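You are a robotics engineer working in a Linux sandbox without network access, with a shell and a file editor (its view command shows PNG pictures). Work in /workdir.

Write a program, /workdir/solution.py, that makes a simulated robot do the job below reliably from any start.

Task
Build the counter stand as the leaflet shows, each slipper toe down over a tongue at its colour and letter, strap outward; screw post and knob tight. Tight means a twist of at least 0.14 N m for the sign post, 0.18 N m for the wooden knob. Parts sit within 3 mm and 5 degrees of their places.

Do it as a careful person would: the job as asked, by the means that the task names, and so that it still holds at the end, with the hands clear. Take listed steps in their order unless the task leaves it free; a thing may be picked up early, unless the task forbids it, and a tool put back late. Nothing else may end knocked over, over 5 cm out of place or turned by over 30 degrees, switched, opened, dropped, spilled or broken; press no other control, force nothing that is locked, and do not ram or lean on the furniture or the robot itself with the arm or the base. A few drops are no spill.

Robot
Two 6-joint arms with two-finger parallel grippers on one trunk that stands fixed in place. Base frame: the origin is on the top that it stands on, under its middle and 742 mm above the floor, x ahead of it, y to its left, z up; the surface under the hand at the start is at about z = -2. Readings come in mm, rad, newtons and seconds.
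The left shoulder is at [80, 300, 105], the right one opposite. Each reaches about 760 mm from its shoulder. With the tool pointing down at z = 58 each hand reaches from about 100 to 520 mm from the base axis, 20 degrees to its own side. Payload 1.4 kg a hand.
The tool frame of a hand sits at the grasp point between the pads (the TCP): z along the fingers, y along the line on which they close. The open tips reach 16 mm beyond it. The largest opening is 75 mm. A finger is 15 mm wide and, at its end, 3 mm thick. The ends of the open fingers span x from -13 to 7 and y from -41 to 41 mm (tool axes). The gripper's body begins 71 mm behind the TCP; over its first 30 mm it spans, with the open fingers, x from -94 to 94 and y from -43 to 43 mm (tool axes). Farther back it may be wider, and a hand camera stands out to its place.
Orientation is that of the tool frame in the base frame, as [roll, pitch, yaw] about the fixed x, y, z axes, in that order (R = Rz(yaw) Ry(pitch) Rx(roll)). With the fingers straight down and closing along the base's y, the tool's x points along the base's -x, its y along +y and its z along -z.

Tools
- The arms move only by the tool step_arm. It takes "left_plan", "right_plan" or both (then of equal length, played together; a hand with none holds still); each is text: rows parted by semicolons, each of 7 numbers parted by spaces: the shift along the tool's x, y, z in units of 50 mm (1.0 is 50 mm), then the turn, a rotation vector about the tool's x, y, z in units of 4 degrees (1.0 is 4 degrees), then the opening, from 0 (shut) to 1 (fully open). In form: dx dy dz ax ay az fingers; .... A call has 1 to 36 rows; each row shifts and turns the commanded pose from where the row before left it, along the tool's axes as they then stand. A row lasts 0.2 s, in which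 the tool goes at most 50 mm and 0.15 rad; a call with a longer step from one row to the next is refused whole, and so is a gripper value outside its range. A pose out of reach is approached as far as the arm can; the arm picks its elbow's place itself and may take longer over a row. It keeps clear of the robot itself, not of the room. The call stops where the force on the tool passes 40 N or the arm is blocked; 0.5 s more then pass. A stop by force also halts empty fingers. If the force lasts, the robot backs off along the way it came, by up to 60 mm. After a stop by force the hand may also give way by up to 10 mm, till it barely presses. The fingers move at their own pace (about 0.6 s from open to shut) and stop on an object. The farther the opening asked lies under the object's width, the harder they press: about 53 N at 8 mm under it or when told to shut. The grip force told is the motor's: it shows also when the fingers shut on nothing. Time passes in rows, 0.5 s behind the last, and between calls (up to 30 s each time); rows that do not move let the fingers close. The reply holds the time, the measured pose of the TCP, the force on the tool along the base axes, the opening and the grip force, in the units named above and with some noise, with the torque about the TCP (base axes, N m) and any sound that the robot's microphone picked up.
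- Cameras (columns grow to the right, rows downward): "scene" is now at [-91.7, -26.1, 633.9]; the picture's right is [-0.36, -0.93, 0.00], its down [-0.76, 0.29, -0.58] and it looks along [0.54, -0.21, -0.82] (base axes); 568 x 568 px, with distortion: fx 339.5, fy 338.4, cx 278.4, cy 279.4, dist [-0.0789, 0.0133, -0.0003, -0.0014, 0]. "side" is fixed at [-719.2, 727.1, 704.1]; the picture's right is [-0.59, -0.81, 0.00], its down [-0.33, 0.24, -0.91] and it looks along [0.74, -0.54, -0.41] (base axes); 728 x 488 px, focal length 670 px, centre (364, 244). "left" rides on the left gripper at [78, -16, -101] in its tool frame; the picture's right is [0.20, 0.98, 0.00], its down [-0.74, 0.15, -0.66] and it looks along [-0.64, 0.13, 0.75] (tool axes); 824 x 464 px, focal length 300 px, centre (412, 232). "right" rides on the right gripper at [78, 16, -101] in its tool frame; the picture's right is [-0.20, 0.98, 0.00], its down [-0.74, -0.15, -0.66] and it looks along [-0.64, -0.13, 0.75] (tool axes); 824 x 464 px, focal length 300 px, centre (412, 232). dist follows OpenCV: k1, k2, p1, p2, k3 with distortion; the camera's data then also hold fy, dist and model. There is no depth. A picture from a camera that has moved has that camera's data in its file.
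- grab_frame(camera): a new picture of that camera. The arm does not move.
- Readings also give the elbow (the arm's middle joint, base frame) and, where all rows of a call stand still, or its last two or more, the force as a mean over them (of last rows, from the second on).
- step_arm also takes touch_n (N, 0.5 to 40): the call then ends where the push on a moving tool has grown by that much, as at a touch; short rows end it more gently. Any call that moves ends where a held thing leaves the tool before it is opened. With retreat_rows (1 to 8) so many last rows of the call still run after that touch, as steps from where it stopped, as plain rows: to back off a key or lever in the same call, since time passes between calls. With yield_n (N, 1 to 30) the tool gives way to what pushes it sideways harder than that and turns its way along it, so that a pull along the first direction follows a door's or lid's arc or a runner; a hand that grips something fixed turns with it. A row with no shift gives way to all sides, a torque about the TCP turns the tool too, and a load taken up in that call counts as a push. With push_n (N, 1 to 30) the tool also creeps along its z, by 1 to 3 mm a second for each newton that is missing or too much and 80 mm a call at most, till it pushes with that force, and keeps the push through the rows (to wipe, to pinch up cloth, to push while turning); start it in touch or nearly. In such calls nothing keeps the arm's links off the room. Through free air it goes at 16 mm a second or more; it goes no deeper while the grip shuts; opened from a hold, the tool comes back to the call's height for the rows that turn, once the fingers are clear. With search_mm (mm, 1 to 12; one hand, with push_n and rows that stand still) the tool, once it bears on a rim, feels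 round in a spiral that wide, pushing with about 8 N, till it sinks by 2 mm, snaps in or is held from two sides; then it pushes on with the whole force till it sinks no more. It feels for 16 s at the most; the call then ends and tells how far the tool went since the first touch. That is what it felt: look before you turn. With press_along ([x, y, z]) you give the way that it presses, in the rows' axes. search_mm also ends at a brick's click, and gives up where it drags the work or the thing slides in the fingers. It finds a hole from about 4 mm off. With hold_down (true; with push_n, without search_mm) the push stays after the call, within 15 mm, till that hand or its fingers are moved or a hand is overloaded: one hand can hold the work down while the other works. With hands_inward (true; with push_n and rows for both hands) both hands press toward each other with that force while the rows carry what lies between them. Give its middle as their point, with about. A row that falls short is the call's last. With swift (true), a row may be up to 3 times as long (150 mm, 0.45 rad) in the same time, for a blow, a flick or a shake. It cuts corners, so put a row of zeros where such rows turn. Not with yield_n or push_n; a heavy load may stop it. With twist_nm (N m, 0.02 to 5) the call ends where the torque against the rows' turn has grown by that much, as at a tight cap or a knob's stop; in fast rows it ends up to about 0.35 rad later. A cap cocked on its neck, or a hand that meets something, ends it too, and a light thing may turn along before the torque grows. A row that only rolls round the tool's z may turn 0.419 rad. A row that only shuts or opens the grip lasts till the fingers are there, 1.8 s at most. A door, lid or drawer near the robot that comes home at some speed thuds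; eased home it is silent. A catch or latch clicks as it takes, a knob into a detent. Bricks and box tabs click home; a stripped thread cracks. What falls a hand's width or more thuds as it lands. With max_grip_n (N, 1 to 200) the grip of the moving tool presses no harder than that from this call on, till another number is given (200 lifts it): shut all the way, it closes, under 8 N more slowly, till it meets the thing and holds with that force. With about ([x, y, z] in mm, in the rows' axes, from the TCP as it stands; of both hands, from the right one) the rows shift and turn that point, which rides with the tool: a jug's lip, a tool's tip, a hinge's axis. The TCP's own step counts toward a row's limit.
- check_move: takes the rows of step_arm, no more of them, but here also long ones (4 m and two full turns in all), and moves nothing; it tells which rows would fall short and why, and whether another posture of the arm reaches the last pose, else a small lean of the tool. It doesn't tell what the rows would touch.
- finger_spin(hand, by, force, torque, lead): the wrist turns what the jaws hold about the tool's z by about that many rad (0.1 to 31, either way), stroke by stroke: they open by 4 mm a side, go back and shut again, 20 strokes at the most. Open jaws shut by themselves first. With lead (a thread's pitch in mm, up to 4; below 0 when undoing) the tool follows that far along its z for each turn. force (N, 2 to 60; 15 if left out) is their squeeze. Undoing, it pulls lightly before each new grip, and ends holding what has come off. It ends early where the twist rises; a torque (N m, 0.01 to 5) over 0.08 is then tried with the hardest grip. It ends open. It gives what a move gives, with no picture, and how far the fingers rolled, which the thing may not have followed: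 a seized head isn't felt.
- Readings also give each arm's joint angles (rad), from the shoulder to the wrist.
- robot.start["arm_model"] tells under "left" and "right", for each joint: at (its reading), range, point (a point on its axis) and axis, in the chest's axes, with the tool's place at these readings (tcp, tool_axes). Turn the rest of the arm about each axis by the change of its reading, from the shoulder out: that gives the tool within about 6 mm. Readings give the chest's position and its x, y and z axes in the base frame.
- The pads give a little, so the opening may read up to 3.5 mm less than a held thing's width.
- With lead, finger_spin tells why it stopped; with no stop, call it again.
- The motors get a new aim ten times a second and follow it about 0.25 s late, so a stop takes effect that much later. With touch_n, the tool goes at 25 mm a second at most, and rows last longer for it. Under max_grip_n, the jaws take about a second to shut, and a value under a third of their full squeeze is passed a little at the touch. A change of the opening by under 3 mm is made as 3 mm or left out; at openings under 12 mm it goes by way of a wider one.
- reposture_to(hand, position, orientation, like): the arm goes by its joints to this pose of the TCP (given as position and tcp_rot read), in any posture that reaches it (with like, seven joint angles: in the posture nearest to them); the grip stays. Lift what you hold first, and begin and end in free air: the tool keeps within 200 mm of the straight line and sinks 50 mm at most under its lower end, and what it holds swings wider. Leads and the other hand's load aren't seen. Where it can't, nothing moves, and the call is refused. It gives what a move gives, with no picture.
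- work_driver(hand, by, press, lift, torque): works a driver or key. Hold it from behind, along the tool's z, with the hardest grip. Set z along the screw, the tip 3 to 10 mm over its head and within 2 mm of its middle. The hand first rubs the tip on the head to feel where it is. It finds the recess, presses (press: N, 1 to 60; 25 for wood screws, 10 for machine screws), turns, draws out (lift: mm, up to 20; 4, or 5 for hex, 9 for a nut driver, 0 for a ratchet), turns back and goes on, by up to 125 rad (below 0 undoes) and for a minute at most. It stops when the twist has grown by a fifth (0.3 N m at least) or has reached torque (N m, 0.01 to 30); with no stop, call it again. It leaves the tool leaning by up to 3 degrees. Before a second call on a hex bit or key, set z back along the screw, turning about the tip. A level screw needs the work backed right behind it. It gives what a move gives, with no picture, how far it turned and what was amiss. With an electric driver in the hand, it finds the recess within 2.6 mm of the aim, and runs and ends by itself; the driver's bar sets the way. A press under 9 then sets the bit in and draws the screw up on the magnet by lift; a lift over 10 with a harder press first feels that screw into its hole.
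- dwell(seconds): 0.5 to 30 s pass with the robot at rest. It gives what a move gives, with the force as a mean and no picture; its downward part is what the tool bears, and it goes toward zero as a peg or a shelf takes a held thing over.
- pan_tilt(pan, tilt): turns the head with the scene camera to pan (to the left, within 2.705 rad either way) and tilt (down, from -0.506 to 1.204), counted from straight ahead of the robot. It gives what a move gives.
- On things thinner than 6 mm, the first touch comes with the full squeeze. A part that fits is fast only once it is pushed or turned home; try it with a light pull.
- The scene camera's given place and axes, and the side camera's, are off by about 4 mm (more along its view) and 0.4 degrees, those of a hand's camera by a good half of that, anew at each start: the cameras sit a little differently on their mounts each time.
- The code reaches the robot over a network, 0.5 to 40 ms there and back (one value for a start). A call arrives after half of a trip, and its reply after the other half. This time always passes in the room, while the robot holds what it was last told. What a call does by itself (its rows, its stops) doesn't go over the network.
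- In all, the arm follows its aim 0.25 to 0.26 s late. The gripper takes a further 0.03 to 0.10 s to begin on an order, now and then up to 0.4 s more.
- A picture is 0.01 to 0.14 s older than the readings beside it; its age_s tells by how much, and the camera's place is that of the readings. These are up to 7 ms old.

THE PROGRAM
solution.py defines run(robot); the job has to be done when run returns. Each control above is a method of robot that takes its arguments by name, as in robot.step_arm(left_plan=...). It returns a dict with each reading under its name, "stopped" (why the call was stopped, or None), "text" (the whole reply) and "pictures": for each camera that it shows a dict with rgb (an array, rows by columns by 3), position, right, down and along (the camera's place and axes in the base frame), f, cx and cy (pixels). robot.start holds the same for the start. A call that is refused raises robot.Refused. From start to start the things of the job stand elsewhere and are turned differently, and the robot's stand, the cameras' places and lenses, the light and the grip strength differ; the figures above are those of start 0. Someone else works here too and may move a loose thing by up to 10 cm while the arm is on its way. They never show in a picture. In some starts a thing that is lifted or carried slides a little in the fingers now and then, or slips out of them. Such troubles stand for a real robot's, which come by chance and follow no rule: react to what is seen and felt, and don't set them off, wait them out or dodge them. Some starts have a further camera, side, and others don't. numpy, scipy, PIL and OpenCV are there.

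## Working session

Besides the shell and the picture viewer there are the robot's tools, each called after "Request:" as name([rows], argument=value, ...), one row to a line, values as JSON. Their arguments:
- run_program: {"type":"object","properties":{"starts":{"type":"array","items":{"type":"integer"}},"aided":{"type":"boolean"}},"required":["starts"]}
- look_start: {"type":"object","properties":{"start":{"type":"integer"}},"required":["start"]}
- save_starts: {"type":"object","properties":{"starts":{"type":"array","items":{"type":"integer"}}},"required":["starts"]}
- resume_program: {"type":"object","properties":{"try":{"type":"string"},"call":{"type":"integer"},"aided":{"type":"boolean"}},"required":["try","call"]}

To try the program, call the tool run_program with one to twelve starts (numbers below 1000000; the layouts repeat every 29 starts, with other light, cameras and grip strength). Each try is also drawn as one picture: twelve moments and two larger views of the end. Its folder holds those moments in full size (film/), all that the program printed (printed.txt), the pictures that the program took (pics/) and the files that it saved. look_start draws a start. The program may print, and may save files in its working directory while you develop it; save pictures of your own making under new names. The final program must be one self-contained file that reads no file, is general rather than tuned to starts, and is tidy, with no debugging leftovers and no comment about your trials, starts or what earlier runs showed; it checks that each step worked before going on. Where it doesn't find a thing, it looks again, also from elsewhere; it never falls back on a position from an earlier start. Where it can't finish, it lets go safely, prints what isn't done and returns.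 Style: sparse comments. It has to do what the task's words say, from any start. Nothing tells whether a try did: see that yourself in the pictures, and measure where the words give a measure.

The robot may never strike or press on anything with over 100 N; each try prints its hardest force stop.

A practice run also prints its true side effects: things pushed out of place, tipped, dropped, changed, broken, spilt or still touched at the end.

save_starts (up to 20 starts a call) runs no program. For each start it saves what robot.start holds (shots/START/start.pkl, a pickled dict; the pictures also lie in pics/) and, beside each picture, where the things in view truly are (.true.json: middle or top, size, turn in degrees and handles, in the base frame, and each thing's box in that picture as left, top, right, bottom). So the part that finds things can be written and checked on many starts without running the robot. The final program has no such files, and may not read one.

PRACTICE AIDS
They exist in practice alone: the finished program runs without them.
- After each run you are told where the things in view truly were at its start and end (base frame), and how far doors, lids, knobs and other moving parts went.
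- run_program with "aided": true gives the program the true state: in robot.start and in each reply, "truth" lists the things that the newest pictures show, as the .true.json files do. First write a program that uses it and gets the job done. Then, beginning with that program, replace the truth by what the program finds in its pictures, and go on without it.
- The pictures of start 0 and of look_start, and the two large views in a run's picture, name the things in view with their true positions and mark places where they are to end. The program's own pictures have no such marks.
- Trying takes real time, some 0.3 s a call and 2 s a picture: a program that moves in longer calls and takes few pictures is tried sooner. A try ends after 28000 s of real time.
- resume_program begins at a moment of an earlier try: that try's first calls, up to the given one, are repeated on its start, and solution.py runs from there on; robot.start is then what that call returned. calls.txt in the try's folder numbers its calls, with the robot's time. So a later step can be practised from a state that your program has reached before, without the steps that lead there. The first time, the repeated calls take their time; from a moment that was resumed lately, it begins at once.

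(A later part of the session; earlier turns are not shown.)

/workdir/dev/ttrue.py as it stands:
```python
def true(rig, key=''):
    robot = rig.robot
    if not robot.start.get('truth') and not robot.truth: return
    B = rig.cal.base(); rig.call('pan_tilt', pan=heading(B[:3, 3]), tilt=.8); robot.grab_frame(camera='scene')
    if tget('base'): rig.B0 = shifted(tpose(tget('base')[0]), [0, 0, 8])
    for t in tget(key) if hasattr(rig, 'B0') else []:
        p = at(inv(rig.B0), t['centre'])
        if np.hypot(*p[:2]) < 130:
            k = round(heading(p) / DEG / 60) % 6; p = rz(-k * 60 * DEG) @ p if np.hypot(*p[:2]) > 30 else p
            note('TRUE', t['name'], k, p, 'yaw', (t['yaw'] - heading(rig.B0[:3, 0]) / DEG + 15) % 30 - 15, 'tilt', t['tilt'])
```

```bash
cd /workdir/dev; cat carry.py
```

```text
# Taking a part, passing it from hand to hand where the grip does not suit its place, and watching it.

STEADY, LOOSE = (0.6, 0.2, 0.6, 0.4, 1.5, 0.4), (2, 1, 2, 1.5, 3, 1.5)


class Goal:
    """A pose on the stand, reached straight down from rise above it, with room for a clockwise twist there."""

    def __init__(self, base, T, rise, cost, twist):
        self.base, self.local, self.rise, self.cost, self.twist = base, inv(base()) @ T, rise, cost, twist

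    @property
    def T(self):
        return self.base() @ self.local


def offset(thing, T):
    return at(inv(T), thing.place[:3, 3])


def opening(width):
    return min(width + (12 if width < 10 else 16), 75)


def backed(W, way, far):
    """Tool poses drawn back along the fingers (way 0), straight up (1), or between the two."""
    d = way * UP - (1 - way) * W[..., :3, 2]
    out = W.copy()
    out[..., :3, 3] += far * d / (np.linalg.norm(d, axis=-1, keepdims=True) + 1e-9)
    return out


def price(arm, thing, W, widths, rise, lenient=0):
    """Cost of each tool pose for taking or leaving the thing there, and the best way to back off."""
    best, ways = np.full(len(W), np.inf), np.zeros(len(W))
    for way in (0, 0.5, 1):
        q, room = arm.chain.ik(np.stack([W, backed(W, 1, rise / 2), backed(W, 1, rise), backed(W, way, 36)], 1))
        room, clear = room.min(1) + 0.012 * min(lenient, 2), np.zeros(len(W))
        todo = (room > 0.01) & np.isinf(best) & (way == 0 or thing.name != "post")
        for width in np.unique(widths[todo]):
            i = np.flatnonzero(todo & (widths == width))
            space = arm.space(hand_balls(min(width + 10, 75), 7), [thing.name], True)
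            gaps = space.gaps(q[i].reshape(-1, 6), 25).reshape(len(i), 4, 2, -1)
            gaps[:, :, 1, -2 * len(FINGER_BALLS):] = 8 + 8 * (gaps[:, :, 1, -2 * len(FINGER_BALLS):] - 8)
            clear[i] = gaps.min((1, 2, 3)) + lenient
        ok = todo & (clear > 8)
        best[ok] = 0.12 / (room[ok] + 0.03) + 5 / (clear[ok] - 5.5) + 0.3 * way + 2 * np.maximum(q[ok, 0, 1] - 0.7, 0)
        ways[ok] = way
    return best, ways


class Carrier(Scout):
    HANDOVER = 3.0

    def goal(self, T, rise, cost=0.0, twist=0.0):
        return Goal(self.rig.cal.base, T, rise, cost, twist)

    def place_costs(self, arm, thing, G, widths, goals, lenient=0):
        W = np.concatenate([goal.T @ G for goal in goals])
        rise, widths = np.repeat([goal.rise for goal in goals], len(G))[:, None], np.tile(widths, len(goals))
        cost, ways = price(arm, thing, W, widths, rise, lenient)
        for share, forfeit in ((0.5, np.inf), (1, 3), (1.5, 1), (2, 0.5)) if goals[0].twist else ():
            ok = np.isfinite(cost)
            W = np.concatenate([goal.T @ pose(rz(-goal.twist * share)) @ G for goal in goals])
            cost[ok] += np.where(np.isinf(price(arm, thing, W[ok], widths[ok], 0, lenient)[0]), forfeit, 0)
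        return cost.reshape(len(goals), -1) + [[goal.cost] for goal in goals], ways.reshape(len(goals), -1)

    def sharing(self, thing, G, width):
        """Cost of each of the thing's grasps for a second hand, while one holds it by G."""
        if not hasattr(thing, "hands"):
            hands = [np.vstack([hand_balls(opening(w)), PALM_BALLS - [0, 0, 40, 0]]) for w in thing.widths]
            thing.hands = np.array([at(g, h[:, :3]) for g, h in zip(thing.grasps, hands)]), hands[0][:, 3]
        first = hand_balls(opening(width))
        facing = thing.grasps[:, :3, 2] @ G[:3, 2]
        cost, i = np.full(len(facing), np.inf), np.flatnonzero((facing < 0.5) & (thing.costs < MAKESHIFT))
        clear = ball_gaps(thing.hands[0][i], thing.hands[1], at(G, first[:, :3]), first[:, 3]).min((1, 2), initial=40)
        cost[i] = np.where(clear > 9, 8 / np.maximum(clear - 5, 1) + np.maximum(facing[i], 0) * 3, np.inf)
        return cost + self.HANDOVER

    def values(self, thing, goals, depth):
        """For each arm and grasp, the cost of getting the thing to a goal with at most depth handovers."""
        some, like = thing.kinds
        values = [self.place_costs(arm, thing, thing.grasps[some], thing.widths[some], goals)[0].min(0)[like] + thing.costs
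                  for arm in self.rig.arms]
        if depth and not hasattr(type(thing), "pairs"):
            type(thing).pairs = np.array([self.sharing(thing, G, w) for G, w in zip(thing.grasps, thing.widths)])
        for _ in range(depth):
            values = [np.minimum(values[k], (thing.pairs + values[1 - k]).min(1) + thing.costs) for k in (0, 1)]
        return values

    def bring(self, thing, goals):
        """Get the thing into a hand that can set it at one of the goals; gives that goal and the way to back off."""
        for _ in range(12):
            if not thing.hand:
                self.take(thing, goals)
                continue
            cost, ways = self.place_costs(thing.hand, thing, inv(thing.grip)[None], np.array([thing.width]), goals)
            k = int(cost.argmin())
            note("bring", thing.name, thing.hand.name, cost.min())
            if cost.min() < 6 or not self.hand_over(thing, goals, cost.min()):
                if np.isfinite(cost.min()):
                    return goals[k], ways[k, 0]
                self.put_down(thing, goals)
        raise Trouble("no way to bring the %s to its place" % thing.name)

    def holds(self, thing):
        """The tool's poses for the thing's grasps; on a fallen thing they are shallower where the table is in the way."""
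        W = thing.T @ thing.grasps
        if thing.fallen:
            W = np.array([above(T, width, self.level(thing, T[:3, 3]), UP, 8) for T, width in zip(W, thing.widths)])
        return W

    def pick_costs(self, thing, goals):
        """Cost of the whole way to a goal for each arm and first grasp, and the ways to approach."""
        W = self.holds(thing)
        costs, ways = zip(*(price(arm, thing, W, thing.widths, thing.lift, thing.cramped) for arm in self.rig.arms))
        for depth in (0, 2):
            total = np.array(costs) + np.minimum(self.values(thing, goals, depth), MAKESHIFT + thing.costs) + thing.misses
            if total.min() < 7:
                break
        return total, np.array(ways)

    def take(self, thing, goals):
        rig, rack = self.rig, self.rig.things["rack"]
        holder = rack if thing in rack.seats else thing
        self.glance(holder)
        self.make_sure(holder)
        total, ways = self.pick_costs(thing, goals)
        k, g = np.unravel_index(total.argmin(), total.shape)
        draggable = thing.pad and holder is thing and thing.drags < 3 + thing.cramped
        if draggable and total[k, g] > MAKESHIFT and self.drag(thing, goals):
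            return
        if thing.cramped < 6 and (np.isinf(total[k, g]) or thing.misses[k, g] > thing.cramped + 1):
            thing.cramped += 2
            return
        if np.isinf(total[k, g]):
            holder.rough = True
            raise Trouble("neither hand can take the %s" % thing.name)
        arm, G, width, way = rig.arms[k], thing.grasps[g], thing.widths[g], ways[k, g]
        note("TAKE", thing.name, arm.name, "grasp", g, G[:3, 3], G[:3, 2], width, "cost", total[k, g], way)
        self.set_jaws(arm, opening(width))
        planned = self.holds(thing)[g]
        thing.misses[k] += 0.7 * (np.abs(thing.grasps - G).max((1, 2)) < 0.4)
        try:
            self.approach(arm, planned, way)
        except Blocked:
            return self.get_clear(arm)
        if self.glance(holder):
            thing.misses = 0 * thing.misses
            return
        view = arm.look()
        rig.sight_base(view)
        rig.loosen(thing, [4, 4, 1.5, 2, 2, 5] if thing.fallen else thing.spread, thing.level_axes(thing.T))
        fit = rig.sight(thing, view, 0.7 if thing.misses[k, g] < 1 else 0.35)
        if not fit.ok and fit.shown > 30:
            holder.rough = True
            return
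        W = self.holds(thing)[g]
        cost = price(arm, thing, W[None], np.array([width]), thing.lift, thing.cramped + 2)[0][0]
        if apart(W, planned)[0] > 12 or np.isinf(cost):
            return
        flat = np.ptp(at(thing.T, thing.points)[:, 2]) < 6
        squaring, width = thing.gripped(G, width)
        if self.close_on(arm, shifted(W, -3 * flat * UP), way, width, thing):
            rack.fill({tongue: seat for tongue, seat in rack.seats.items() if tongue is not thing})
            if thing.soft:
                arm.grip(9, 5)
            self.attach(thing, arm, width, thing.T @ squaring)
            thing.source, thing.misses, thing.cramped = thing.T, 0 * thing.misses, 0
            arm.line(shifted(arm.T, thing.lift * thing.rising()), 9)
            if total[k, g] > MAKESHIFT:
                self.put_down(thing, goals)

    def approach(self, arm, W, way):
        """Go to where the fingers can slide on to W: from behind it, or failing that from beside it."""
        q, room = arm.chain.ik(np.array([backed(W, way, far) for far in (60, 48, 36, 18, 0)]))
        self.give_way(arm, q, 50)
        try:
            self.travel(arm, q[np.argmax(np.where(room > 0, arm.space().clearance(q, 14), -99)[:3])], q[3:])
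        except Blocked:
            poses = [backed(W, way, far) @ pose(p=[x, 0, 0]) for far in (45, 30) for x in (-25, 25, -38, 38)]
            beside, room = arm.chain.ik(np.array(poses))
            clear = np.where(room > 0, arm.space().clearance(beside, 14), 0)
            if clear.max() < 5:
                raise
            self.travel(arm, beside[clear.argmax()], q[3:])

    def travel(self, arm, q, onward=()):
        self.give_way(arm, q, 25)
        if not arm.space().path(arm.q, q, 20, 25):
            self.give_way(arm, q, np.inf)
        arm.goto(q, onward)

    def get_clear(self, arm):
        for _ in range(2):
            if arm.space().clearance(arm.q)[0] < 4:
                if not arm.held:
                    arm.jaws(max(arm.opening, arm.gap + 10))
                self.withdraw(arm)

    def set_jaws(self, arm, gap):
        """Have the empty fingers go to that gap, once nothing lies between them."""
        for _ in range(2):
            if gap < arm.gap and min(arm.space(hand_balls(g)).clearance(arm.q)[0] for g in np.linspace(gap, arm.gap, 4)) < 2:
                self.withdraw(arm)
        arm.opening = gap
        if not gap:
            arm.grip(20)

    def close_on(self, arm, W, way, width, thing):
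        start, wide = arm.T, arm.opening
        stop = arm.trace([backed(W, way, 30), backed(W, way, 1.5)], 10)
        miss = at(inv(W), arm.T[:3, 3])
        if not stop and (abs(miss[1]) > 1 or np.linalg.norm(miss) > 2):
            stop = np.linalg.norm(miss) > 13 or arm.line(W, 2)
        if not stop:
            arm.grip(thing.squeeze, 2 if thing.squeeze > 20 else 9)
        note("closed", arm.gap, width, arm.squeeze, miss, untwist(inv(W) @ arm.T) * [1, 1, 1, 57, 57, 57])
        if not stop and max(width - thing.give, 0.3 * width) < arm.gap < width + 5:
            return True
        arm.jaws(wide)
        arm.line(start)
        arm.learn()
        return False

    def attach(self, thing, arm, width, T):
        thing.hand, thing.width, thing.grip, arm.held = arm, width, inv(arm.T) @ T, thing
        thing.squash(inv(thing.grip), min(arm.gap / width, 1))

    def check_held(self, thing, spread=LOOSE, beside=None):
        rig = self.rig
        thing.squash(inv(thing.grip), min(thing.hand.gap / thing.width, 1))
        views = [thing.hand.look(), thing.hand.other.look()]
        for view in views:
            rig.sight_base(view)
            if beside:
                rig.sight(beside, view)
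        rig.loosen(thing, spread)
        fits = {view: rig.sight(thing, view) for view in views}
        seen = any(fit.ok for fit in fits.values())
        if thing.hand.gap < 0.3 * thing.width and not seen:
            thing.hand.lose()
        views = [view for view in views if fits[view].ok or not self.blends(view, thing)]
        # A rod that has slid along itself shows it only at its ends.
        need = 0.9 if isinstance(thing, Post) and spread is LOOSE else 0
        if (seen or len(views) < 2) and all(fits[v].ok and fits[v].share > need or fits[v].shown < 30 for v in views):
            return
        if self.seek_in_hand(thing, views[::-1]):
            rig.loosen(thing, LOOSE)
            seen = any([rig.sight(thing, view).ok for view in views[::-1]])
        if not seen:
            raise Trouble("the %s is not in the hand as expected" % thing.name)

    def blends(self, view, thing):
        """Whether something of the thing's own colour lies behind it; that line of sight is avoided from then on."""
        C, (own, near) = at(inv(view.T) @ thing.place, thing.points), np.zeros((2, view.h, view.w), np.uint8)
        view.hide(C, 1, own)
        view.hide(C, int(20 * view.f[0] / max(C[:, 2].mean(), 60)), near)
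        evidence = self.evidence(view, thing)[near > 0]
        if (evidence > 0).sum() <= 0.8 * own.sum() + 0.2 * np.count_nonzero(evidence):
            return False
        self.shun(view.arm, thing)
        note("BLENDS", view.arm.name, *self.rig.backdrops[-1])
        return True

    def shun(self, arm, thing):
        self.rig.backdrops.append((thing.colour, unit(at(thing.place, thing.middle) - arm.camera()[:3, 3])))

    def seek_in_hand(self, thing, views):
        """Find how far the thing has swung and slid between the pads; tells whether its outline bears that out."""
        clues, tool = [(view, self.evidence(view, thing)) for view in views], thing.hand.T

        def slid(x):
            return tool @ pose(ry(x[2] * DEG), [x[0], 0, x[1]]) @ thing.grip

        def value(x):
            return sum(agreement(view, thing, slid(x), evidence)[0] for view, evidence in clues) - np.abs(x).sum() / 1000

        def refined(x):
            T = slid(x)
            for reach in (16, 8):
                stiff, shares = np.linalg.inv(variance(np.multiply(LOOSE, reach / 7), inv(T) @ tool)), []
                for view in views:
                    fit = self.rig.fit(thing, view, T, np.linalg.inv(stiff) + variance([1, 1, 1, 0.5, 0.5, 0.5]), reach)
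                    T, stiff = fit.T, stiff + fit.info
                    shares.append(fit.met / (fit.shown + 20))
            return np.mean(shares) - np.abs(x).sum() / 700, T

        X = np.array(list(product(range(-24, 25, 12), range(-24, 25, 12), range(-90, 91, 6))))
        values, found = np.array([value(x) for x in X]), [refined((0, 0, 0))]
        for _ in range(12):
            x = X[values.argmax()]
            values -= 0.08 * (np.abs(X - x).max(1) <= 12) + (X == x).all(1)
            found.append(refined(max((x + d for d in product((-4, 0, 4), (-4, 0, 4), (-2, 2))), key=value)))
        merit, T = max(found, key=lambda option: option[0])
        note("SLID", thing.name, untwist(inv(tool) @ T @ inv(thing.grip)) * [1, 1, 1, 57, 57, 57], merit, found[0][0])
        if merit > 0.35:
            thing.grip = inv(tool) @ T
        return merit > 0.35

    def release(self, thing, way, gap=None):
        arm = thing.hand
        arm.let_go()
        arm.jaws(gap or min(thing.width + 10, 75))
        self.withdraw(arm, way)

    def withdraw(self, arm, way=None):
        """Back off by the planned way if there is one within reach, else by the clearest."""
        start, shares = arm.T, (0.15, 0.3, 0.6, 1, 1)
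        anywhere = [shifted(start, 45 * unit(d)) for d in (-start[:3, 2], UP, *self.rig.rng.normal(size=(200, 3)))]
        for poses in [anywhere] if way is None else [[backed(start, way, far) for far in (36, 48, 60)], anywhere]:
            q, room = arm.chain.ik(np.array([[blend(start, T, s) for s in shares] for T in poses]))
            clear = arm.space().clearance(q.reshape(-1, 6), 12).reshape(room.shape).sum(1)
            clear += arm.space(hand_balls(0)).clearance(q[:, -1], 4) / 2
            if room.min(1).max() > -0.02:
                return arm.line(poses[np.argmax(np.where(room.min(1) > -0.02, clear, -np.inf))], 12)

    def put_down(self, thing, goals=None):
        """Lay what a hand holds on a free spot from which it can be brought to the goals; the knob may go on the rack."""
        rig, arm, rack, n = self.rig, thing.hand, self.rig.things["rack"], 8000 if thing.swings else 3000
        rests = rig.rng.integers(int(isinstance(thing, Post)), len(thing.rests), n)
        T = np.tile(np.eye(4), (n, 1, 1))
        T[:, :3, :3] = spin(2, rig.rng.uniform(0, 2 * np.pi, n))
        T[:, :3, 3] = rig.rng.uniform([140, -560, rig.floor + 1], [520, 560, rig.floor + 1], (n, 3))
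        raised = (np.arange(n) < 600) & (rests == 0) & isinstance(thing, Knob) & (not rack.seats)
        T[raised, :3, 3] = at(rack.T, np.outer(rig.rng.integers(-2, 3, raised.sum()), [0, 40, 0]) + 23 * UP)
        T = T @ np.array([pose(p=at(rest, thing.middle) * [-1, -1, 0]) @ rest for rest in thing.rests])[rests]
        T[:, :3, :3] = T[:, :3, :3] @ spin(2, rig.rng.uniform(0, 2 * np.pi, n) * bool(thing.swings))
        room = np.where(raised, 11, self.room(thing, T))
        cost, ways = price(arm, thing, T @ inv(thing.grip), np.full(n, thing.width), 30, 2)
        cost += np.where(room > 10, 40 / np.maximum(room, 1), np.inf) + 4 * (rests > 0)
        order, kinds = np.argsort(cost + rig.rng.uniform(0, 2, n))[:np.isfinite(cost).sum()], rests - raised
        spots = np.array([k for kind in np.unique(kinds) for k in order[kinds[order] == kind][:30]], int)
        if not len(spots):
            raise Trouble("no room to put the %s down" % thing.name)
        values = self.values(thing, goals, 2) if goals else ()
        for k in spots if goals else ():
            cost[k] += self.prospect(thing, T[k], values)
        k = spots[cost[spots].argmin()]
        note("PUT DOWN", thing.name, T[k, :3, 3], rests[k], cost[k])
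        self.travel(arm, arm.chain.ik(shifted(T[k], 30 * UP) @ inv(thing.grip))[0])
        arm.line(shifted(T[k], -2 * UP) @ inv(thing.grip), 5)
        self.release(thing, ways[k])
        thing.T[2, 3] = T[k, 2, 3] - 1
        thing.rough, thing.fallen = not raised[k], rests[k] > 0 or isinstance(thing, Tongue)

    def drag(self, thing, goals):
        """Draw a flat thing that no hand can take to a better spot with the tips of the shut fingers; it trails behind them."""
        rig, n, best = self.rig, 3000, (np.inf,)
        ways = rig.rng.uniform(-120, 120, (n, 3)) * [1, 1, 0]
        top = at(thing.T, thing.pad) + 100 * UP
        top[2] -= min(ray_entry(solid, top, -UP[None], 0)[0] for solid in thing.solids(thing.T))
        askew = wrap(heading(top - at(thing.T, thing.middle)) - np.arctan2(ways[:, 1], ways[:, 0]))
        T = np.tile(np.eye(4), (3, n, 1, 1))
        for S, share in zip(T, (0.4, 0.7, 1)):
            S[:, :3, :3] = spin(2, 2 * np.arctan(np.tan(askew / 2) * np.exp(-share * np.linalg.norm(ways, axis=1) / 130)) - askew)
            S[:, :3, 3] = top + share * ways
        T = T @ shifted(thing.T, -top)
        room, values, hand = self.room(thing, T).min(0), self.values(thing, goals, 2), hand_balls(0)
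        W = np.tile(np.eye(4), (5, n, 1, 1))
        W[..., :3, :3] = R = Rot.from_euler("ZYZ", rig.rng.uniform([0, 115, 0], [360, 180, 360], (n, 3)) * DEG).as_matrix()
        tip = hand[(R[:, 2] @ hand[:, :3].T - hand[:, 3]).argmin(1)]
        for S, (share, rise) in zip(W, ((0, 30), (0, 0), (0.5, 0), (1, 0), (1, 30))):
            S[:, :3, 3] = top + share * ways + (rise + tip[:, 3:]) * UP - np.einsum("nij,nj->ni", R, tip[:, :3])
        for arm in (arm for arm in rig.arms if not arm.held):
            (q, reach), space = arm.chain.ik(W), arm.space(hand_balls(0, 12), [thing.name], True)
            for k in np.flatnonzero((reach.min(0) > 0.05) & (tip[:, 2] > 5) & (room > min(15, self.room(thing, thing.T))))[:150]:
                clear = space.clearance(q[:, k], 30).min()
                if clear > 10:
                    cost = self.prospect(thing, T[2, k], values) + 40 / (clear - 5) + 60 / (max(room[k], 0) + 5)
                    cost += abs(np.linalg.norm(ways[k]) - 80) / 15
                    best = min(best, (cost + np.linalg.norm(T[2, k, :3, 3] - arm.chain.foot) / 50, k, arm))
        if np.isinf(best[0]):
            return False
        _, k, arm = best
        note("DRAG", thing.name, arm.name, best[0], ways[k], W[0, k, :3, 2], thing.T[:3, 3], T[2, k, :3, 3], heading(thing.T[:3, 1]), heading(T[2, k, :3, 1]))
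        self.set_jaws(arm, 0)
        self.approach(arm, W[1, k], 1)
        arm.trace([W[0, k], W[1, k]], 8)
        arm.trace([W[1, k], W[3, k], W[3, k], W[4, k]], 6, np.outer([3, 3, 0, 0], -UP) + np.outer([0, 2.5, 0, 0], unit(ways[k])))
        thing.T, thing.rough, thing.fallen, thing.drags = T[2, k], True, True, thing.drags + 1
        return True

    def room(self, thing, T):
        """How far the thing at these poses is from all others, and from the end of what is known to be table."""
        P = thing.cloud[:, :3] @ np.swapaxes(T[..., :3, :3], -1, -2) + T[..., None, :3, 3]
        solids = self.rig.arms[0].space(ignore=[thing.name]).solids
        inside = 30 - (P[..., :2] @ self.rig.table[:, :2].T + self.rig.table[:, 2]).max((-1, -2))
        return np.min([inside] + [(solid_distance(s, P) - thing.cloud[:, 3]).min(-1) for s in solids], 0)

    def prospect(self, thing, T, values):
        """Cost of taking the thing from T once the stand is full."""
        self.rig.fixed["slippers"] = [drum(self.rig.cal.base(), 114, 0, 166)]
        costs = [(price(arm, thing, T @ thing.grasps, thing.widths, thing.lift)[0] + v).min()
                 for arm, v in zip(self.rig.arms, values)]
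        del self.rig.fixed["slippers"]
        return min(50, *costs)

    def meetings(self, thing, G):
        """Postures in which the hand that has the thing offers it so that the other can take it by G, best first."""
        giver, taker, rng, n = thing.hand, thing.hand.other, self.rig.rng, 12000
        T = np.tile(np.eye(4), (n, 1, 1))
        T[:, :3, :3] = Rot.random(n, rng).as_matrix()
        T[:, :3, 3] = rng.uniform([170, -130, 110], [480, 130, 380], (n, 3)) - T[:, :3, :3] @ thing.middle
        back = pose(p=[0, 0, -55])
        (qa, ra), (qb, rb) = (arm.chain.ik(np.stack([T @ g, T @ g @ back], 1))
                              for arm, g in ((giver, inv(thing.grip)), (taker, G)))
        room = np.minimum(ra.min(1), rb.min(1))
        cost = 0.25 / np.maximum(room, 0.01) + travel(qa[:, 0], giver.q) / 900 + T[:, 2, 3] / 300
        found = []
        spaces = [giver.space(alone=True), taker.space(hand_balls(75), alone=True)]
        for i in [i for i in np.argsort(cost)[:120] if room[i] > 0.08]:
            if min(space.clearance(q[i], 31).min() for space, q in zip(spaces, (qa, qb))) > 30:
                both = [arm_balls(arm.chain, q[i, 0], PALM_BALLS[:2]) for arm, q in ((giver, qa), (taker, qb))]
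                if ball_gaps(both[0][0], wary(both[0][1]), both[1][0], wary(both[1][1])).min() > 25:
                    found.append((cost[i], qa[i, 0]))
                    break
        return found

    def hand_over(self, thing, goals, limit):
        rig, giver, taker = self.rig, thing.hand, thing.hand.other
        total = self.sharing(thing, inv(thing.grip), thing.width) + self.values(thing, goals, 1)[rig.arms.index(taker)]
        best = (limit + 1, None, None)
        for g in np.argsort(total)[:40]:
            if total[g] + 1.5 < best[0]:
                options = [(total[g] + cost, g, q) for cost, q in self.meetings(thing, thing.grasps[g])]
                best = min([best, *options], key=lambda option: option[0])
        _, g, q = best
        if g is None:
            return False
        G, width = thing.grasps[g], thing.widths[g]
        note("PASS", thing.name, "to", taker.name, g, G[:3, 3], G[:3, 2], width, total[g], best[0])
        self.give_way(giver, q, 40)
        self.travel(giver, q)
        self.set_jaws(taker, opening(width + 4))
        taker.goto(taker.chain.ik(backed(thing.place @ G, 0, 55))[0])
        self.check_held(thing)
        T = thing.place
        if np.isinf(self.sharing(thing, inv(thing.grip), thing.width - 8)[g]) or taker.chain.ik(T @ G)[1] < 0:
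            return True
        if thing.soft:
            giver.grip(thing.squeeze)
        if self.close_on(taker, T @ G, 0, width, thing):
            giver.held = None
            if thing.soft:
                for arm, force in ((taker, 14), (giver, 3), (giver, 1)):
                    arm.grip(force)
                giver.jaws(thing.width + 2)
            giver.jaws(opening(thing.width))
            if thing.soft:
                taker.grip(8)
            self.attach(thing, taker, width, T)
            giver.line(backed(giver.T, 0, 55), 14)
            self.check_held(thing)
        return True

    def watch(self, arm, points, names, postures):
        """Bring the idle hand's camera to where it sees the points from another side than the working hand's does."""
        rig, watcher, middle = self.rig, arm.other, np.mean(points, 0)
        own, (P, r) = unit(middle - arm.camera()[:3, 3]), arm.balls(np.array(postures))
        avoid = P, r + 25
        q, C = (a[:900] for a in watcher.viewpoints(points, 140, 480, 0, 70, count=20000))
        room = watcher.space()
        room.other = avoid
        q, C = np.vstack([watcher.q, q]), np.vstack([[watcher.camera()], C])
        free = np.concatenate([room.clearance(some, 27) > 26 for some in np.array_split(q, len(q) // 60 + 1)])
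        stay, free[0] = free[0] and watcher.frames(points), True
        q, eyes = q[free], C[free, :3, 3]
        far = np.linalg.norm(middle - eyes, axis=1)
        rays = (middle - eyes) / far[:, None]
        cost = far / 150 + 2.5 * (rays @ own) ** 2 + travel(q, watcher.q) / 1500
        cost += 3 * np.maximum(0.4 - np.abs(rays @ arm.T[:3, 1]), 0)
        cost += sum(3 * ramp(rays @ ray, 0.7, 0.95) for colour, ray in rig.backdrops if colour == arm.held.colour)
        cost[0] += -0.8 if stay else 99
        body = arm_balls(arm.chain, arm.q, hand_balls(arm.gap))
        order = np.argsort(cost)[:150]
        q, cost = q[order], cost[order]
        for weight, colour in ((4, None), (2, arm.held.colour)):
            cost += [weight * (1 - rig.visible(eye, points, body, names, colour).mean()) for eye in eyes[order]]
        note("watch", len(free), free.sum(), cost.min())
        if not (stay and order[cost.argmin()] == 0) and not watcher.take_best(q[order != 0], cost[order != 0], 24):
            watcher.park(postures)
```

```bash
cd /workdir/dev; sed -n 75,275p job.py
```

```text
    def feel(self, thing, way, sides, attempt, within):
        """Lead the thing by way(side, size), a list of poses with the force to bear at each, as far as there is room."""
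        arm = thing.hand
        space = arm.space(hand_balls(arm.gap))

        def fits(stages):
            q, room = arm.chain.ik(np.array([T for T, _ in stages]) @ inv(thing.grip))
            return room.min() > 0 and space.clearance(q, 10).min() > 4

        for size in (1, 0.6, 0.25, 0):
            options = [way(side, size) for side in sides if not size or fits(way(side, size))]
            if options:
                poses, forces = zip(*options[attempt % len(options)])
                note("feel", size, len(options))
                self.move(thing, [shifted(poses[0], 4 * UP)], 7)
                trim = arm.settle(poses[0] @ inv(thing.grip), within, thing.grip[:3, 3], 4)
                return arm.trace([T @ inv(thing.grip) for T in poses[1:]], 2.2, forces[1:], thing.grip[:3, 3], trim)

    def slot_in(self, tongue, mouth, attempt):
        """Drag one corner across the slot till it drops in, slide it to the slot's end and set the tongue upright."""
        stages = ((-5, -2.3, 4, 8, 10, 0, 0, 0), (-5, -2.3, 0, 8, 10, 0, 0, 0), (-5, -2.3, -1, 8, 10, 0, 0, 1),
                  (-4, 0, -2, 8, 8, 0, 2, 1), (0, 0, -4, 8, 0, 2, 0.5, 1), (0, 0, -5, 0, 0, 1.5, 0, 1.5),
                  (0, 0, -11, 0, 0, 0, 0, 1.5))

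        def way(side, size):
            u, v = side
            corner = np.array([18 * u, 2 * v, 0])
            return [(mouth @ pose(ry(tilt * u * size * DEG) @ rx(-lean * v * size * DEG), corner + [x * u, y * v, z])
                     @ pose(p=-corner), mouth[:3, :3] @ np.multiply(force, [u * size, v * size, -1]))
                    for x, y, z, tilt, lean, *force in stages]

        self.feel(tongue, way, ((1, 1), (-1, -1), (1, -1), (-1, 1)), attempt, 2)

    def set_slipper(self, k):
        if k not in self.slippers:
            colour = PLACES[k][0]
            pair = [t for t in self.rig.things.values() if isinstance(t, Slipper) and t.colour == colour]
            for slipper, side in zip(sorted(pair, key=lambda t: t.rightness), "LR"):
                self.slippers[PLACES.index((colour, side))] = slipper
                slipper.rightness = 99 if side == "R" else -99
                slipper.wear(side)
        if not self.slippers[k].mounted:
            self.hang(self.slippers[k], k)
        for _ in range(3):
            if abs(self.askew(k)) < 5 or not self.straighten(k):
                break

    def hanging(self, k, height, sideways=0.0, outward=0.0):
        """The axes of a slipper over tongue k, at its toe, when it leans toward its little toe and outward."""
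        lean = rx(sideways * DEG * (1 if PLACES[k][1] == "R" else -1)) @ ry(outward * DEG)
        return self.stand(k, SLOT_R, height) @ pose(lean @ axes([1, 0, 0], -UP))

    def hang(self, slipper, k):
        tongue = self.tongues[k]
        goals = [self.goal(self.hanging(k, early) @ pose(p=[0, -82, -20]), 114 - early, early / 10)
                 for early in (0, 15, 30, 45, 57)]
        goal, way = self.hover(slipper, goals, [-25, 20, 10], [25, 125, 25], tongue)
        arm = slipper.hand
        if slipper.width > 30 and arm.gap < 0.8 * slipper.width:
            arm.grip(5.5)

        def over(height, gap, *lean):
            tip = at(tongue.T, [0, 0, 122]) - self.stand(k, SLOT_R, 100)[:3, 3]
            toe = shifted(self.hanging(k, height, *lean), tip * np.clip(height / 70, 0, 1))
            return toe @ pose(p=-at(slipper.strain, [0, 82, gap]))

        slipper.home = self.poised(k)
        for attempt in range(5):
            self.move(slipper, [over(110, 25)], 4)
            arm.learn()
            self.check_held(slipper, STEADY, tongue)
            self.move(slipper, [over(103, 25 + attempt), over(91, 25 + attempt), over(83, 18.5 - attempt), over(58, 19.5)], 2.5)
            note("threading", offset(slipper, over(58, 19.5)), arm.force)
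            self.check_held(slipper, STEADY, tongue)
            miss = at(inv(over(58, 19.5)), at(slipper.place, [0, 57, 20])) - [0, 57, 20]
            note("threaded", miss)
            if miss[1] > -8 and abs(miss[2]) < 7:
                break
            arm.line(shifted(arm.T, (50 + miss[1]) * UP), 5)
        else:
            raise Trouble("the %s does not go over its tongue" % slipper.name)
        self.move(slipper, [over((172 - goal.rise) / 2, 20)], 4)
        self.poise(slipper, k, way, 112 - goal.rise)

    def poised(self, k, height=0.0, share=1.0, sideways=0.0):
        """Balanced on its toe and leaning lightly on the tongue, a slipper does not tip sideways."""
        return self.hanging(k, height, sideways - 0.7, 4.2 * share) @ pose(p=[0, -82, -18.5])

    def poise(self, slipper, k, way, height, sideways=0.0):
        ends = np.array([self.poised(k, height, share, sideways) for share in (1, 0.7, 0.4, 0)])
        costs = price(slipper.hand, slipper, ends @ inv(slipper.grip), np.full(len(ends), slipper.width), 0, 2)[0]
        end = ends[np.argmax(np.r_[np.isfinite(costs[:-1]), True])]
        self.move(slipper, [shifted(end, 4 * UP), end], 3)
        note("lowered", slipper.width, slipper.hand.gap, lie(self, k, slipper.place))
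        self.release(slipper, way)
        self.mount(slipper, self.poised(k))
        note("REST", k, lie(self, k, slipper.T), " true", truek(self, k))

    def askew(self, k):
        """How far the slipper has tipped toward its little toe."""
        return at(inv(self.poised(k)) @ self.slippers[k].T, [0, 0, 15])[0] * (1 if PLACES[k][1] == "R" else -1)

    def straighten(self, k):
        """Take the slipper by its heel and poise it anew; tells whether a hand can get there."""
        slipper, askew = self.slippers[k], self.askew(k)
        heel = (slipper.grasps[:, 1, 3] < -10) & (slipper.costs < 1)
        grasps, widths = slipper.grasps[heel], slipper.widths[heel]
        choice = self.regrasp(slipper, [slipper.T, self.poised(k, 4), self.poised(k, -2)], grasps, widths, 2.0 * (widths < 30))
        if choice:
            arm, g, (way, *_, back) = choice
            note("RETAKE", arm.name, widths[g], askew)
            self.mount(slipper, slipper.T)
            if self.close_on(arm, slipper.T @ grasps[g], way, widths[g], slipper):
                self.attach(slipper, arm, widths[g], slipper.T)
                self.check_held(slipper)
                self.poise(slipper, k, back, -2, -0.5 * np.sign(askew))
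        return bool(choice)

    def nudge(self, slipper, turn):
        """Turn the slipper so about its toe by pushing the heel with the tips of the shut fingers."""
        rig, toe, n, best = self.rig, pose(p=[0, 82, 0]), 6000, (np.inf,)
        goal = slipper.T @ toe @ pose(turn) @ inv(toe)
        now, end = at(slipper.T, slipper.heel), at(goal, slipper.heel)
        side = unit((now - end) * [1, 1, 0])
        W = np.tile(np.eye(4), (4, n, 1, 1))
        W[..., :3, :3] = R = Rot.from_euler("ZYZ", rig.rng.uniform([0, 80, 0], [360, 180, 360], (n, 3)) * DEG).as_matrix()
        fingers, advances = hand_balls(0, 1.5)[len(PALM_BALLS):], np.arange(36, 3, -1.5)
        tool = end + rig.rng.uniform(12, 19, (n, 1)) * UP - R @ [-2, 0, 11]
        P = (fingers[:, :3] @ np.swapaxes(R, 1, 2) + tool[:, None])[:, None] + np.outer(advances, side)[:, None]
        touching = np.min([solid_distance(s, P) - fingers[:, 3] for s in slipper.solids(goal)[:2]], 0).min(2) < 0
        first = touching.argmax(1)
        for S, shift in zip(W, (now - end + 4 * side + 22 * UP, now - end + 4 * side, 0, 12 * side + 22 * UP)):
            S[:, :3, 3] = tool + np.outer(advances[first], side) + shift
        for arm in rig.arms:
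            q, room = arm.chain.ik(W)
            i = np.flatnonzero((room.min(0) > 0.03) & (first > 0))
            if len(i):
                clear = arm.space(hand_balls(0, 14), alone=True).clearance(q[:, i].reshape(-1, 6), 25).reshape(4, -1)
                clear[2] = arm.space(hand_balls(0, 14), [slipper.name], True).clearance(q[2, i], 25)
                cost = (10 / np.maximum(clear - 5, 1)).sum(0) + 0.2 / (room.min(0)[i] + 0.03) + R[i, 2, 2]
                cost[clear.min(0) <= 8] = np.inf
                best = min(best, (cost.min(), i[cost.argmin()], arm), key=lambda option: option[0])
        if np.isinf(best[0]):
            return False
        W, arm = W[:, best[1]], best[2]
        note("NUDGE", slipper.name, arm.name, best[0], W[0, :3, 2], now - end)
        self.set_jaws(arm, 0)
        with suppress(Blocked):
            self.travel(arm, arm.chain.ik(W[0])[0])
            rig.sight_base(arm.look())
            arm.trace(W[:3], 3)
            arm.trace([shifted(W[2], 9 * side), W[3]], 2.5)
            slipper.T = goal
            self.withdraw(arm)
            return True

    def find_lean(self, k):
        slipper = self.slippers[k]
        for view in self.views_of(slipper, 3, 170):
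            fits = [self.rig.fit(slipper, view, self.poised(k, -2, *lean), variance(*slipper.play), 8)
                    for lean in ((1.5, -8), (1.5, 0), (1.5, 10), (-1, 0), (-3, 0))]
            fit = max(fits, key=lambda fit: fit.met)
            note("lean?", k, fit.met, fit.share, lie(self, k, fit.T), " true", truek(self, k))
            if fit.met > 60 and fit.share > 0.75:
                slipper.T = fit.T
                return
        self.mount(slipper, slipper.T)

    def put_right(self, k):
        """A push to the side stops short of the middle, since the tongue goes along with the slipper."""
        slipper, askew = self.slippers[k], self.askew(k)
        if slipper.T[2, 2] > 4 * DEG:
            turn = rx(-slipper.T[2, 2] - 3 * DEG)
        elif abs(askew) > 7.5:
            turn = rz((np.clip(askew, -3, 4) - askew) / 82 * (1 if slipper.foot == "R" else -1))
        else:
            return False
        return self.straighten(k) or self.nudge(slipper, turn)

    def straighten_all(self):
        """Work on the post jogs the base, and a slipper that tips sideways tilts its tongue in the slot."""
        places = range(6)
        for k in places:
            if not self.slippers[k].mounted:
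                self.hang(self.slippers[k], k)
        for _ in range(3):
            for k in places:
                self.find_lean(k)
            moved = [k for k in range(6) if self.put_right(k)]
            places = sorted({(k + step) % 6 for k in moved for step in (-1, 0, 1)})

    def regrasp(self, thing, stages, grasps, widths, costs):
        """Bring up the hand best suited to lead a mounted thing through the stages; gives it, its grasp and its ways."""
        prices = np.array([[price(arm, thing, T @ grasps, widths, 0) for T in stages] for arm in self.rig.arms])
        total = prices[:, :, 0].sum(1) + costs
        for _ in range(4):
            k, g = np.unravel_index(total.argmin(), total.shape)
            if np.isinf(total[k, g]):
                break
            arm, ways = self.rig.arms[k], prices[k, :, 1, g]
            self.set_jaws(arm, opening(widths[g]))
```

```bash
cd /workdir/dev; grep -n -E "seat|thread|TROUBLE|SLID|watch" ../runs/045_start140/log.txt | grep -v threading | grep -v threaded | tail -90 | cut -c1-170; cat ed.py; cat final.py; cat build.sh; cat t15.py
```

```text
139: 187.3 watch 901 311 1.87
191: 247.5 watch 901 415 2.15
243: 297.3 watch 901 404 1.41
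295: 347.2 watch 901 361 2.02
347: 393.4 watch 901 319 1.74
399: 445.5 watch 901 169 2.55
467: 541.1 watch 323 6 1.96
545: 637.1 watch 376 20 2.10
675: 767.2 watch 901 480 2.16
749: 865.4 watch 757 2 3.41
821: 949.1 watch 724 383 2.32
930:1098.0 watch 745 296 2.75
983:1152.2 watch 901 118 5.60
998:1168.6 seat 0 [-0.8 0.5 -6.6] [3.7 -3.1 3.1]
1005:1168.6 seated? [1.2 0.6 -6.5]
1007:1172.4 thread 6.00 -0.91 3.54 [-1.7 2.2 -2.7]
1016:1182.3 seat 0 [-0.0 0.9 -6.4] [4.7 -1.8 1.1]
1023:1182.3 seated? [1.0 1.0 -6.4]
1025:1186.0 thread 6.00 -0.88 5.30 [-1.3 3.0 -4.1]
1036:1199.7 seat 0 [-1.1 -1.1 -6.7] [2.9 -2.3 2.5]
1043:1199.7 seated? [0.5 -0.3 -6.7]
1045:1203.4 thread 6.00 -0.79 5.81 [-2.0 2.1 -3.7]
1057:1219.5 seat 0 [0.9 -1.9 -0.2] [0.9 -2.3 4.1]
1067:1230.4 seat 1 [3.2 -1.3 -0.5] [0.5 -2.8 4.4]
1076:1239.2 seat 2 [0.78 -0.13 -0.66] [-0.2 -0.2 2.4]
1087:1252.2 seat 3 [2.1 1.7 -7.2] [-1.8 -1.4 1.3]
1094:1252.2 seated? [2.4 2.2 -7.3]
1096:1255.7 thread 6.00 -0.91 4.75 [-1.3 3.7 -3.8]
1098:1257.2 TROUBLE the thread of the post does not catch
1130:1330.7 watch 901 184 5.46
1147:1350.9 seat 0 [-2.1 -0.0 -0.2] [1.5 -2.8 4.3]
1159:1366.0 seat 1 [0.8 1.2 -0.1] [1.5 -1.4 3.1]
1171:1381.2 seat 2 [-0.68 -0.95 0.06] [1.5 -3.2 5.8]
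1183:1396.4 seat 3 [-0.8 2.6 0.1] [1.8 -3.5 4.7]
1195:1411.7 seat 4 [-0.4 -2.1 0.0] [1.3 -4.0 5.9]
1204:1420.5 seat 5 [2.5 2.6 0.4] [1.7 -2.8 4.5]
1216:1435.6 seat 6 [-0.68 0.67 -0.04] [1.4 -1.2 4.4]
1225:1444.5 seat 7 [2.0 -0.9 -0.1] [1.8 -3.9 6.1]
1235:1455.5 seat 8 [-1.4 3.4 0.1] [0.6 -2.9 3.5]
1246:1468.4 seat 9 [0.3 -1.1 -0.1] [2.6 -1.6 4.8]
1255:1477.3 seat 10 [1.7 0.7 -0.2] [1.2 -1.2 2.9]
1264:1486.1 seat 11 [-1.7 -1.0 -0.1] [0.0 -0.4 1.9]
1266:1486.1 TROUBLE the post does not go onto its pin
1289:1540.3 watch 901 219 5.87
1304:1556.5 seat 0 [-0.5 -3.3 0.0] [2.3 -1.6 4.5]
1313:1565.4 seat 1 [1.8 -1.6 -0.2] [1.5 -1.6 2.6]
1324:1578.5 seat 2 [1.4 -1.8 -0.0] [1.6 -4.1 5.8]
1336:1593.7 seat 3 [1.7 -1.0 0.1] [1.6 -2.7 5.7]
1346:1604.5 seat 4 [-0.7 -2.9 0.3] [1.4 -1.5 5.2]
1356:1615.5 seat 5 [2.8 -2.6 0.0] [1.4 -1.9 4.8]
1365:1624.3 seat 6 [2.8 -4.7 -0.0] [0.8 -2.8 4.2]
1377:1639.6 seat 7 [-1.7 -1.3 0.4] [1.7 -1.6 4.5]
1388:1652.7 seat 8 [-0.2 -5.4 0.2] [1.8 -3.0 4.3]
1397:1661.5 seat 9 [3.4 -0.6 0.1] [1.6 -4.3 3.7]
1407:1672.7 seat 10 [1.3 -2.0 -0.0] [-1.4 0.2 1.1]
1419:1688.0 seat 11 [3.8 -1.4 0.0] [1.1 -2.0 3.5]
1421:1688.0 TROUBLE the post does not go onto its pin
1423:1689.3 watch 901 171 4.30
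1439:1701.0 seat 0 [2.2 -2.4 -0.1] [1.6 -2.4 4.8]
1449:1712.2 seat 1 [3.9 0.2 -0.1] [1.8 -2.9 4.1]
1459:1723.1 seat 2 [0.8 -1.2 -0.3] [-0.6 -2.3 2.1]
1471:1738.4 seat 3 [1.0 -3.9 -0.2] [1.2 -1.4 1.7]
1481:1749.3 seat 4 [1.8 -0.1 -0.1] [1.0 -3.7 3.8]
1490:1758.4 seat 5 [0.5 -3.2 -0.4] [1.4 -2.9 3.5]
1500:1769.6 seat 6 [1.9 -2.7 -0.6] [-1.0 -1.4 0.7]
1511:1782.7 seat 7 [-0.35 -0.60 -0.01] [0.9 -2.5 3.8]
1523:1797.8 seat 8 [1.9 -2.6 -0.6] [1.4 -4.1 4.6]
1535:1813.0 seat 9 [3.2 1.6 -0.3] [1.0 -1.8 2.8]
1547:1828.2 seat 10 [1.2 -3.3 -0.2] [0.1 -2.0 2.8]
1559:1843.7 seat 11 [3.3 -2.4 -0.7] [-0.2 -1.5 2.2]
1561:1843.7 TROUBLE the post does not go onto its pin
1584:1896.9 watch 901 204 5.98
1600:1915.2 seat 0 [-0.4 0.3 -6.2] [3.5 -2.6 2.0]
1607:1915.2 seated? [-0.1 0.7 -6.2]
1609:1923.0 thread -120.00 -0.87 0.30 [-7.5 -4.0 -11.6]
1657:2136.6 watch 404 217 1.89
1678:2155.2 seat 0 [-0.1 -0.1 -7.2] [3.3 -0.5 3.5]
1687:2155.2 seated? [0.2 -0.1 -7.4]
1726:2208.8 TROUBLE the sign is not square to its place
1753:2271.3 watch 601 191 3.10
1775:2294.5 seat 0 [-0.5 -0.0 -2.8] [1.3 -1.7 4.1]
1784:2294.5 seated? [0.2 0.2 -3.3]
1786:2301.2 thread -84.00 -1.00 1.09 [-4.0 -2.2 -6.5]
def sub(f,a,b,n=1):
    f='/workdir/dev/'+f; s=open(f).read(); assert s.count(a)>=1,(f,a); open(f,'w').write(s.replace(a,b,n))
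def cut(f,a,b,new):
    f='/workdir/dev/'+f; s=open(f).read(); i=s.index(a); j=s.index(b,i) if b else len(s); open(f,'w').write(s[:i]+new+s[j:])
import ast, re, sys
src = '\n\n\n'.join(open(f'/workdir/dev/{f}.py').read().strip('\n') for f in 'geo kin plan vis models parts see arm scout carry job'.split()) + '\n'
lines = src.split('\n'); drop = set()
for n in ast.walk(ast.parse(src)):
    if isinstance(n, ast.Expr) and isinstance(n.value, ast.Call) and getattr(n.value.func, 'id', '') == 'note':
        drop |= set(range(n.lineno - 1, n.end_lineno))
out = '\n'.join(l for i, l in enumerate(lines) if i not in drop and '# DEV' not in l)
out = re.sub(r'\n{4,}', '\n\n\n', out); out = re.sub(r'\n{3,}(    )', r'\n\n\1', out)
tree = ast.parse(out)
open(sys.argv[1] if len(sys.argv) > 1 else '/workdir/solution.py', 'w').write(out)
words = re.findall(r'\w+', out)
for n in ast.walk(tree):
    if isinstance(n, (ast.FunctionDef, ast.ClassDef)) and words.count(n.name) < 2 and n.name != 'run': print('unused def', n.name)
    if isinstance(n, (ast.Import, ast.ImportFrom)):
        for a in n.names:
            if words.count(a.asname or a.name) < 2: print('unused import', a.name)
    if isinstance(n, ast.FunctionDef):
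        st = {x.id for x in ast.walk(n) if isinstance(x, ast.Name) and isinstance(x.ctx, ast.Store)} | {a.arg for a in n.args.args}
        ld = {x.id for x in ast.walk(n) if isinstance(x, ast.Name) and isinstance(x.ctx, ast.Load)}
        if st - ld - {'_', 'self'}: print('unused local', n.name, st - ld - {'_', 'self'})
A = [x for x in ast.walk(tree) if isinstance(x, ast.Attribute)]
print('unused attrs', {x.attr for x in A if isinstance(x.ctx, ast.Store)} - {x.attr for x in A if isinstance(x.ctx, ast.Load)})
print('unused consts', {w for w in set(words) if w.isupper() and len(w) > 2 and words.count(w) < 2})
print(len(out.split('\n')), 'lines; longest', max(map(len, out.split('\n'))), '; over 130:', sum(len(l) > 130 for l in out.split('\n')))
cd /workdir/dev; for f in geo kin plan vis models parts see arm scout carry job; do [ -f $f.py ] && { cat $f.py; echo; echo; }; done > ../solution.py; cat devtools.py ttrue.py "$@" >> ../solution.py; echo "run = safe(run)" >> ../solution.py; python3 -m py_compile ../solution.py
def run(robot):
    rig = restore(robot) if '_CP' in globals() else Rig(robot)
    job = Job(rig); done = getattr(rig, 'done', 0); th = rig.things
    job.tongues, job.slippers = ({k: th[n] for k, n in d.items()} for d in getattr(rig, 'jobstate', ({}, {})))
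    for i, (name, step, a) in enumerate(job.steps()):
        if i < done: continue
        rig.tag, rig.done, rig.jobstate = name, i, [{k: t.name for k, t in d.items()} for d in (job.tongues, job.slippers)]
        checkpoint(rig, '%s cpu %d' % (name, time.process_time()))
        reason = job.attempt(step, a)
        if i > 5 and i != 7: true(rig, name.split()[1] if i > 13 or i == 6 else name.split()[3])
        if reason: print('STOP', name, reason); break
    job.clear_hands(); note('END'); true(rig)
```

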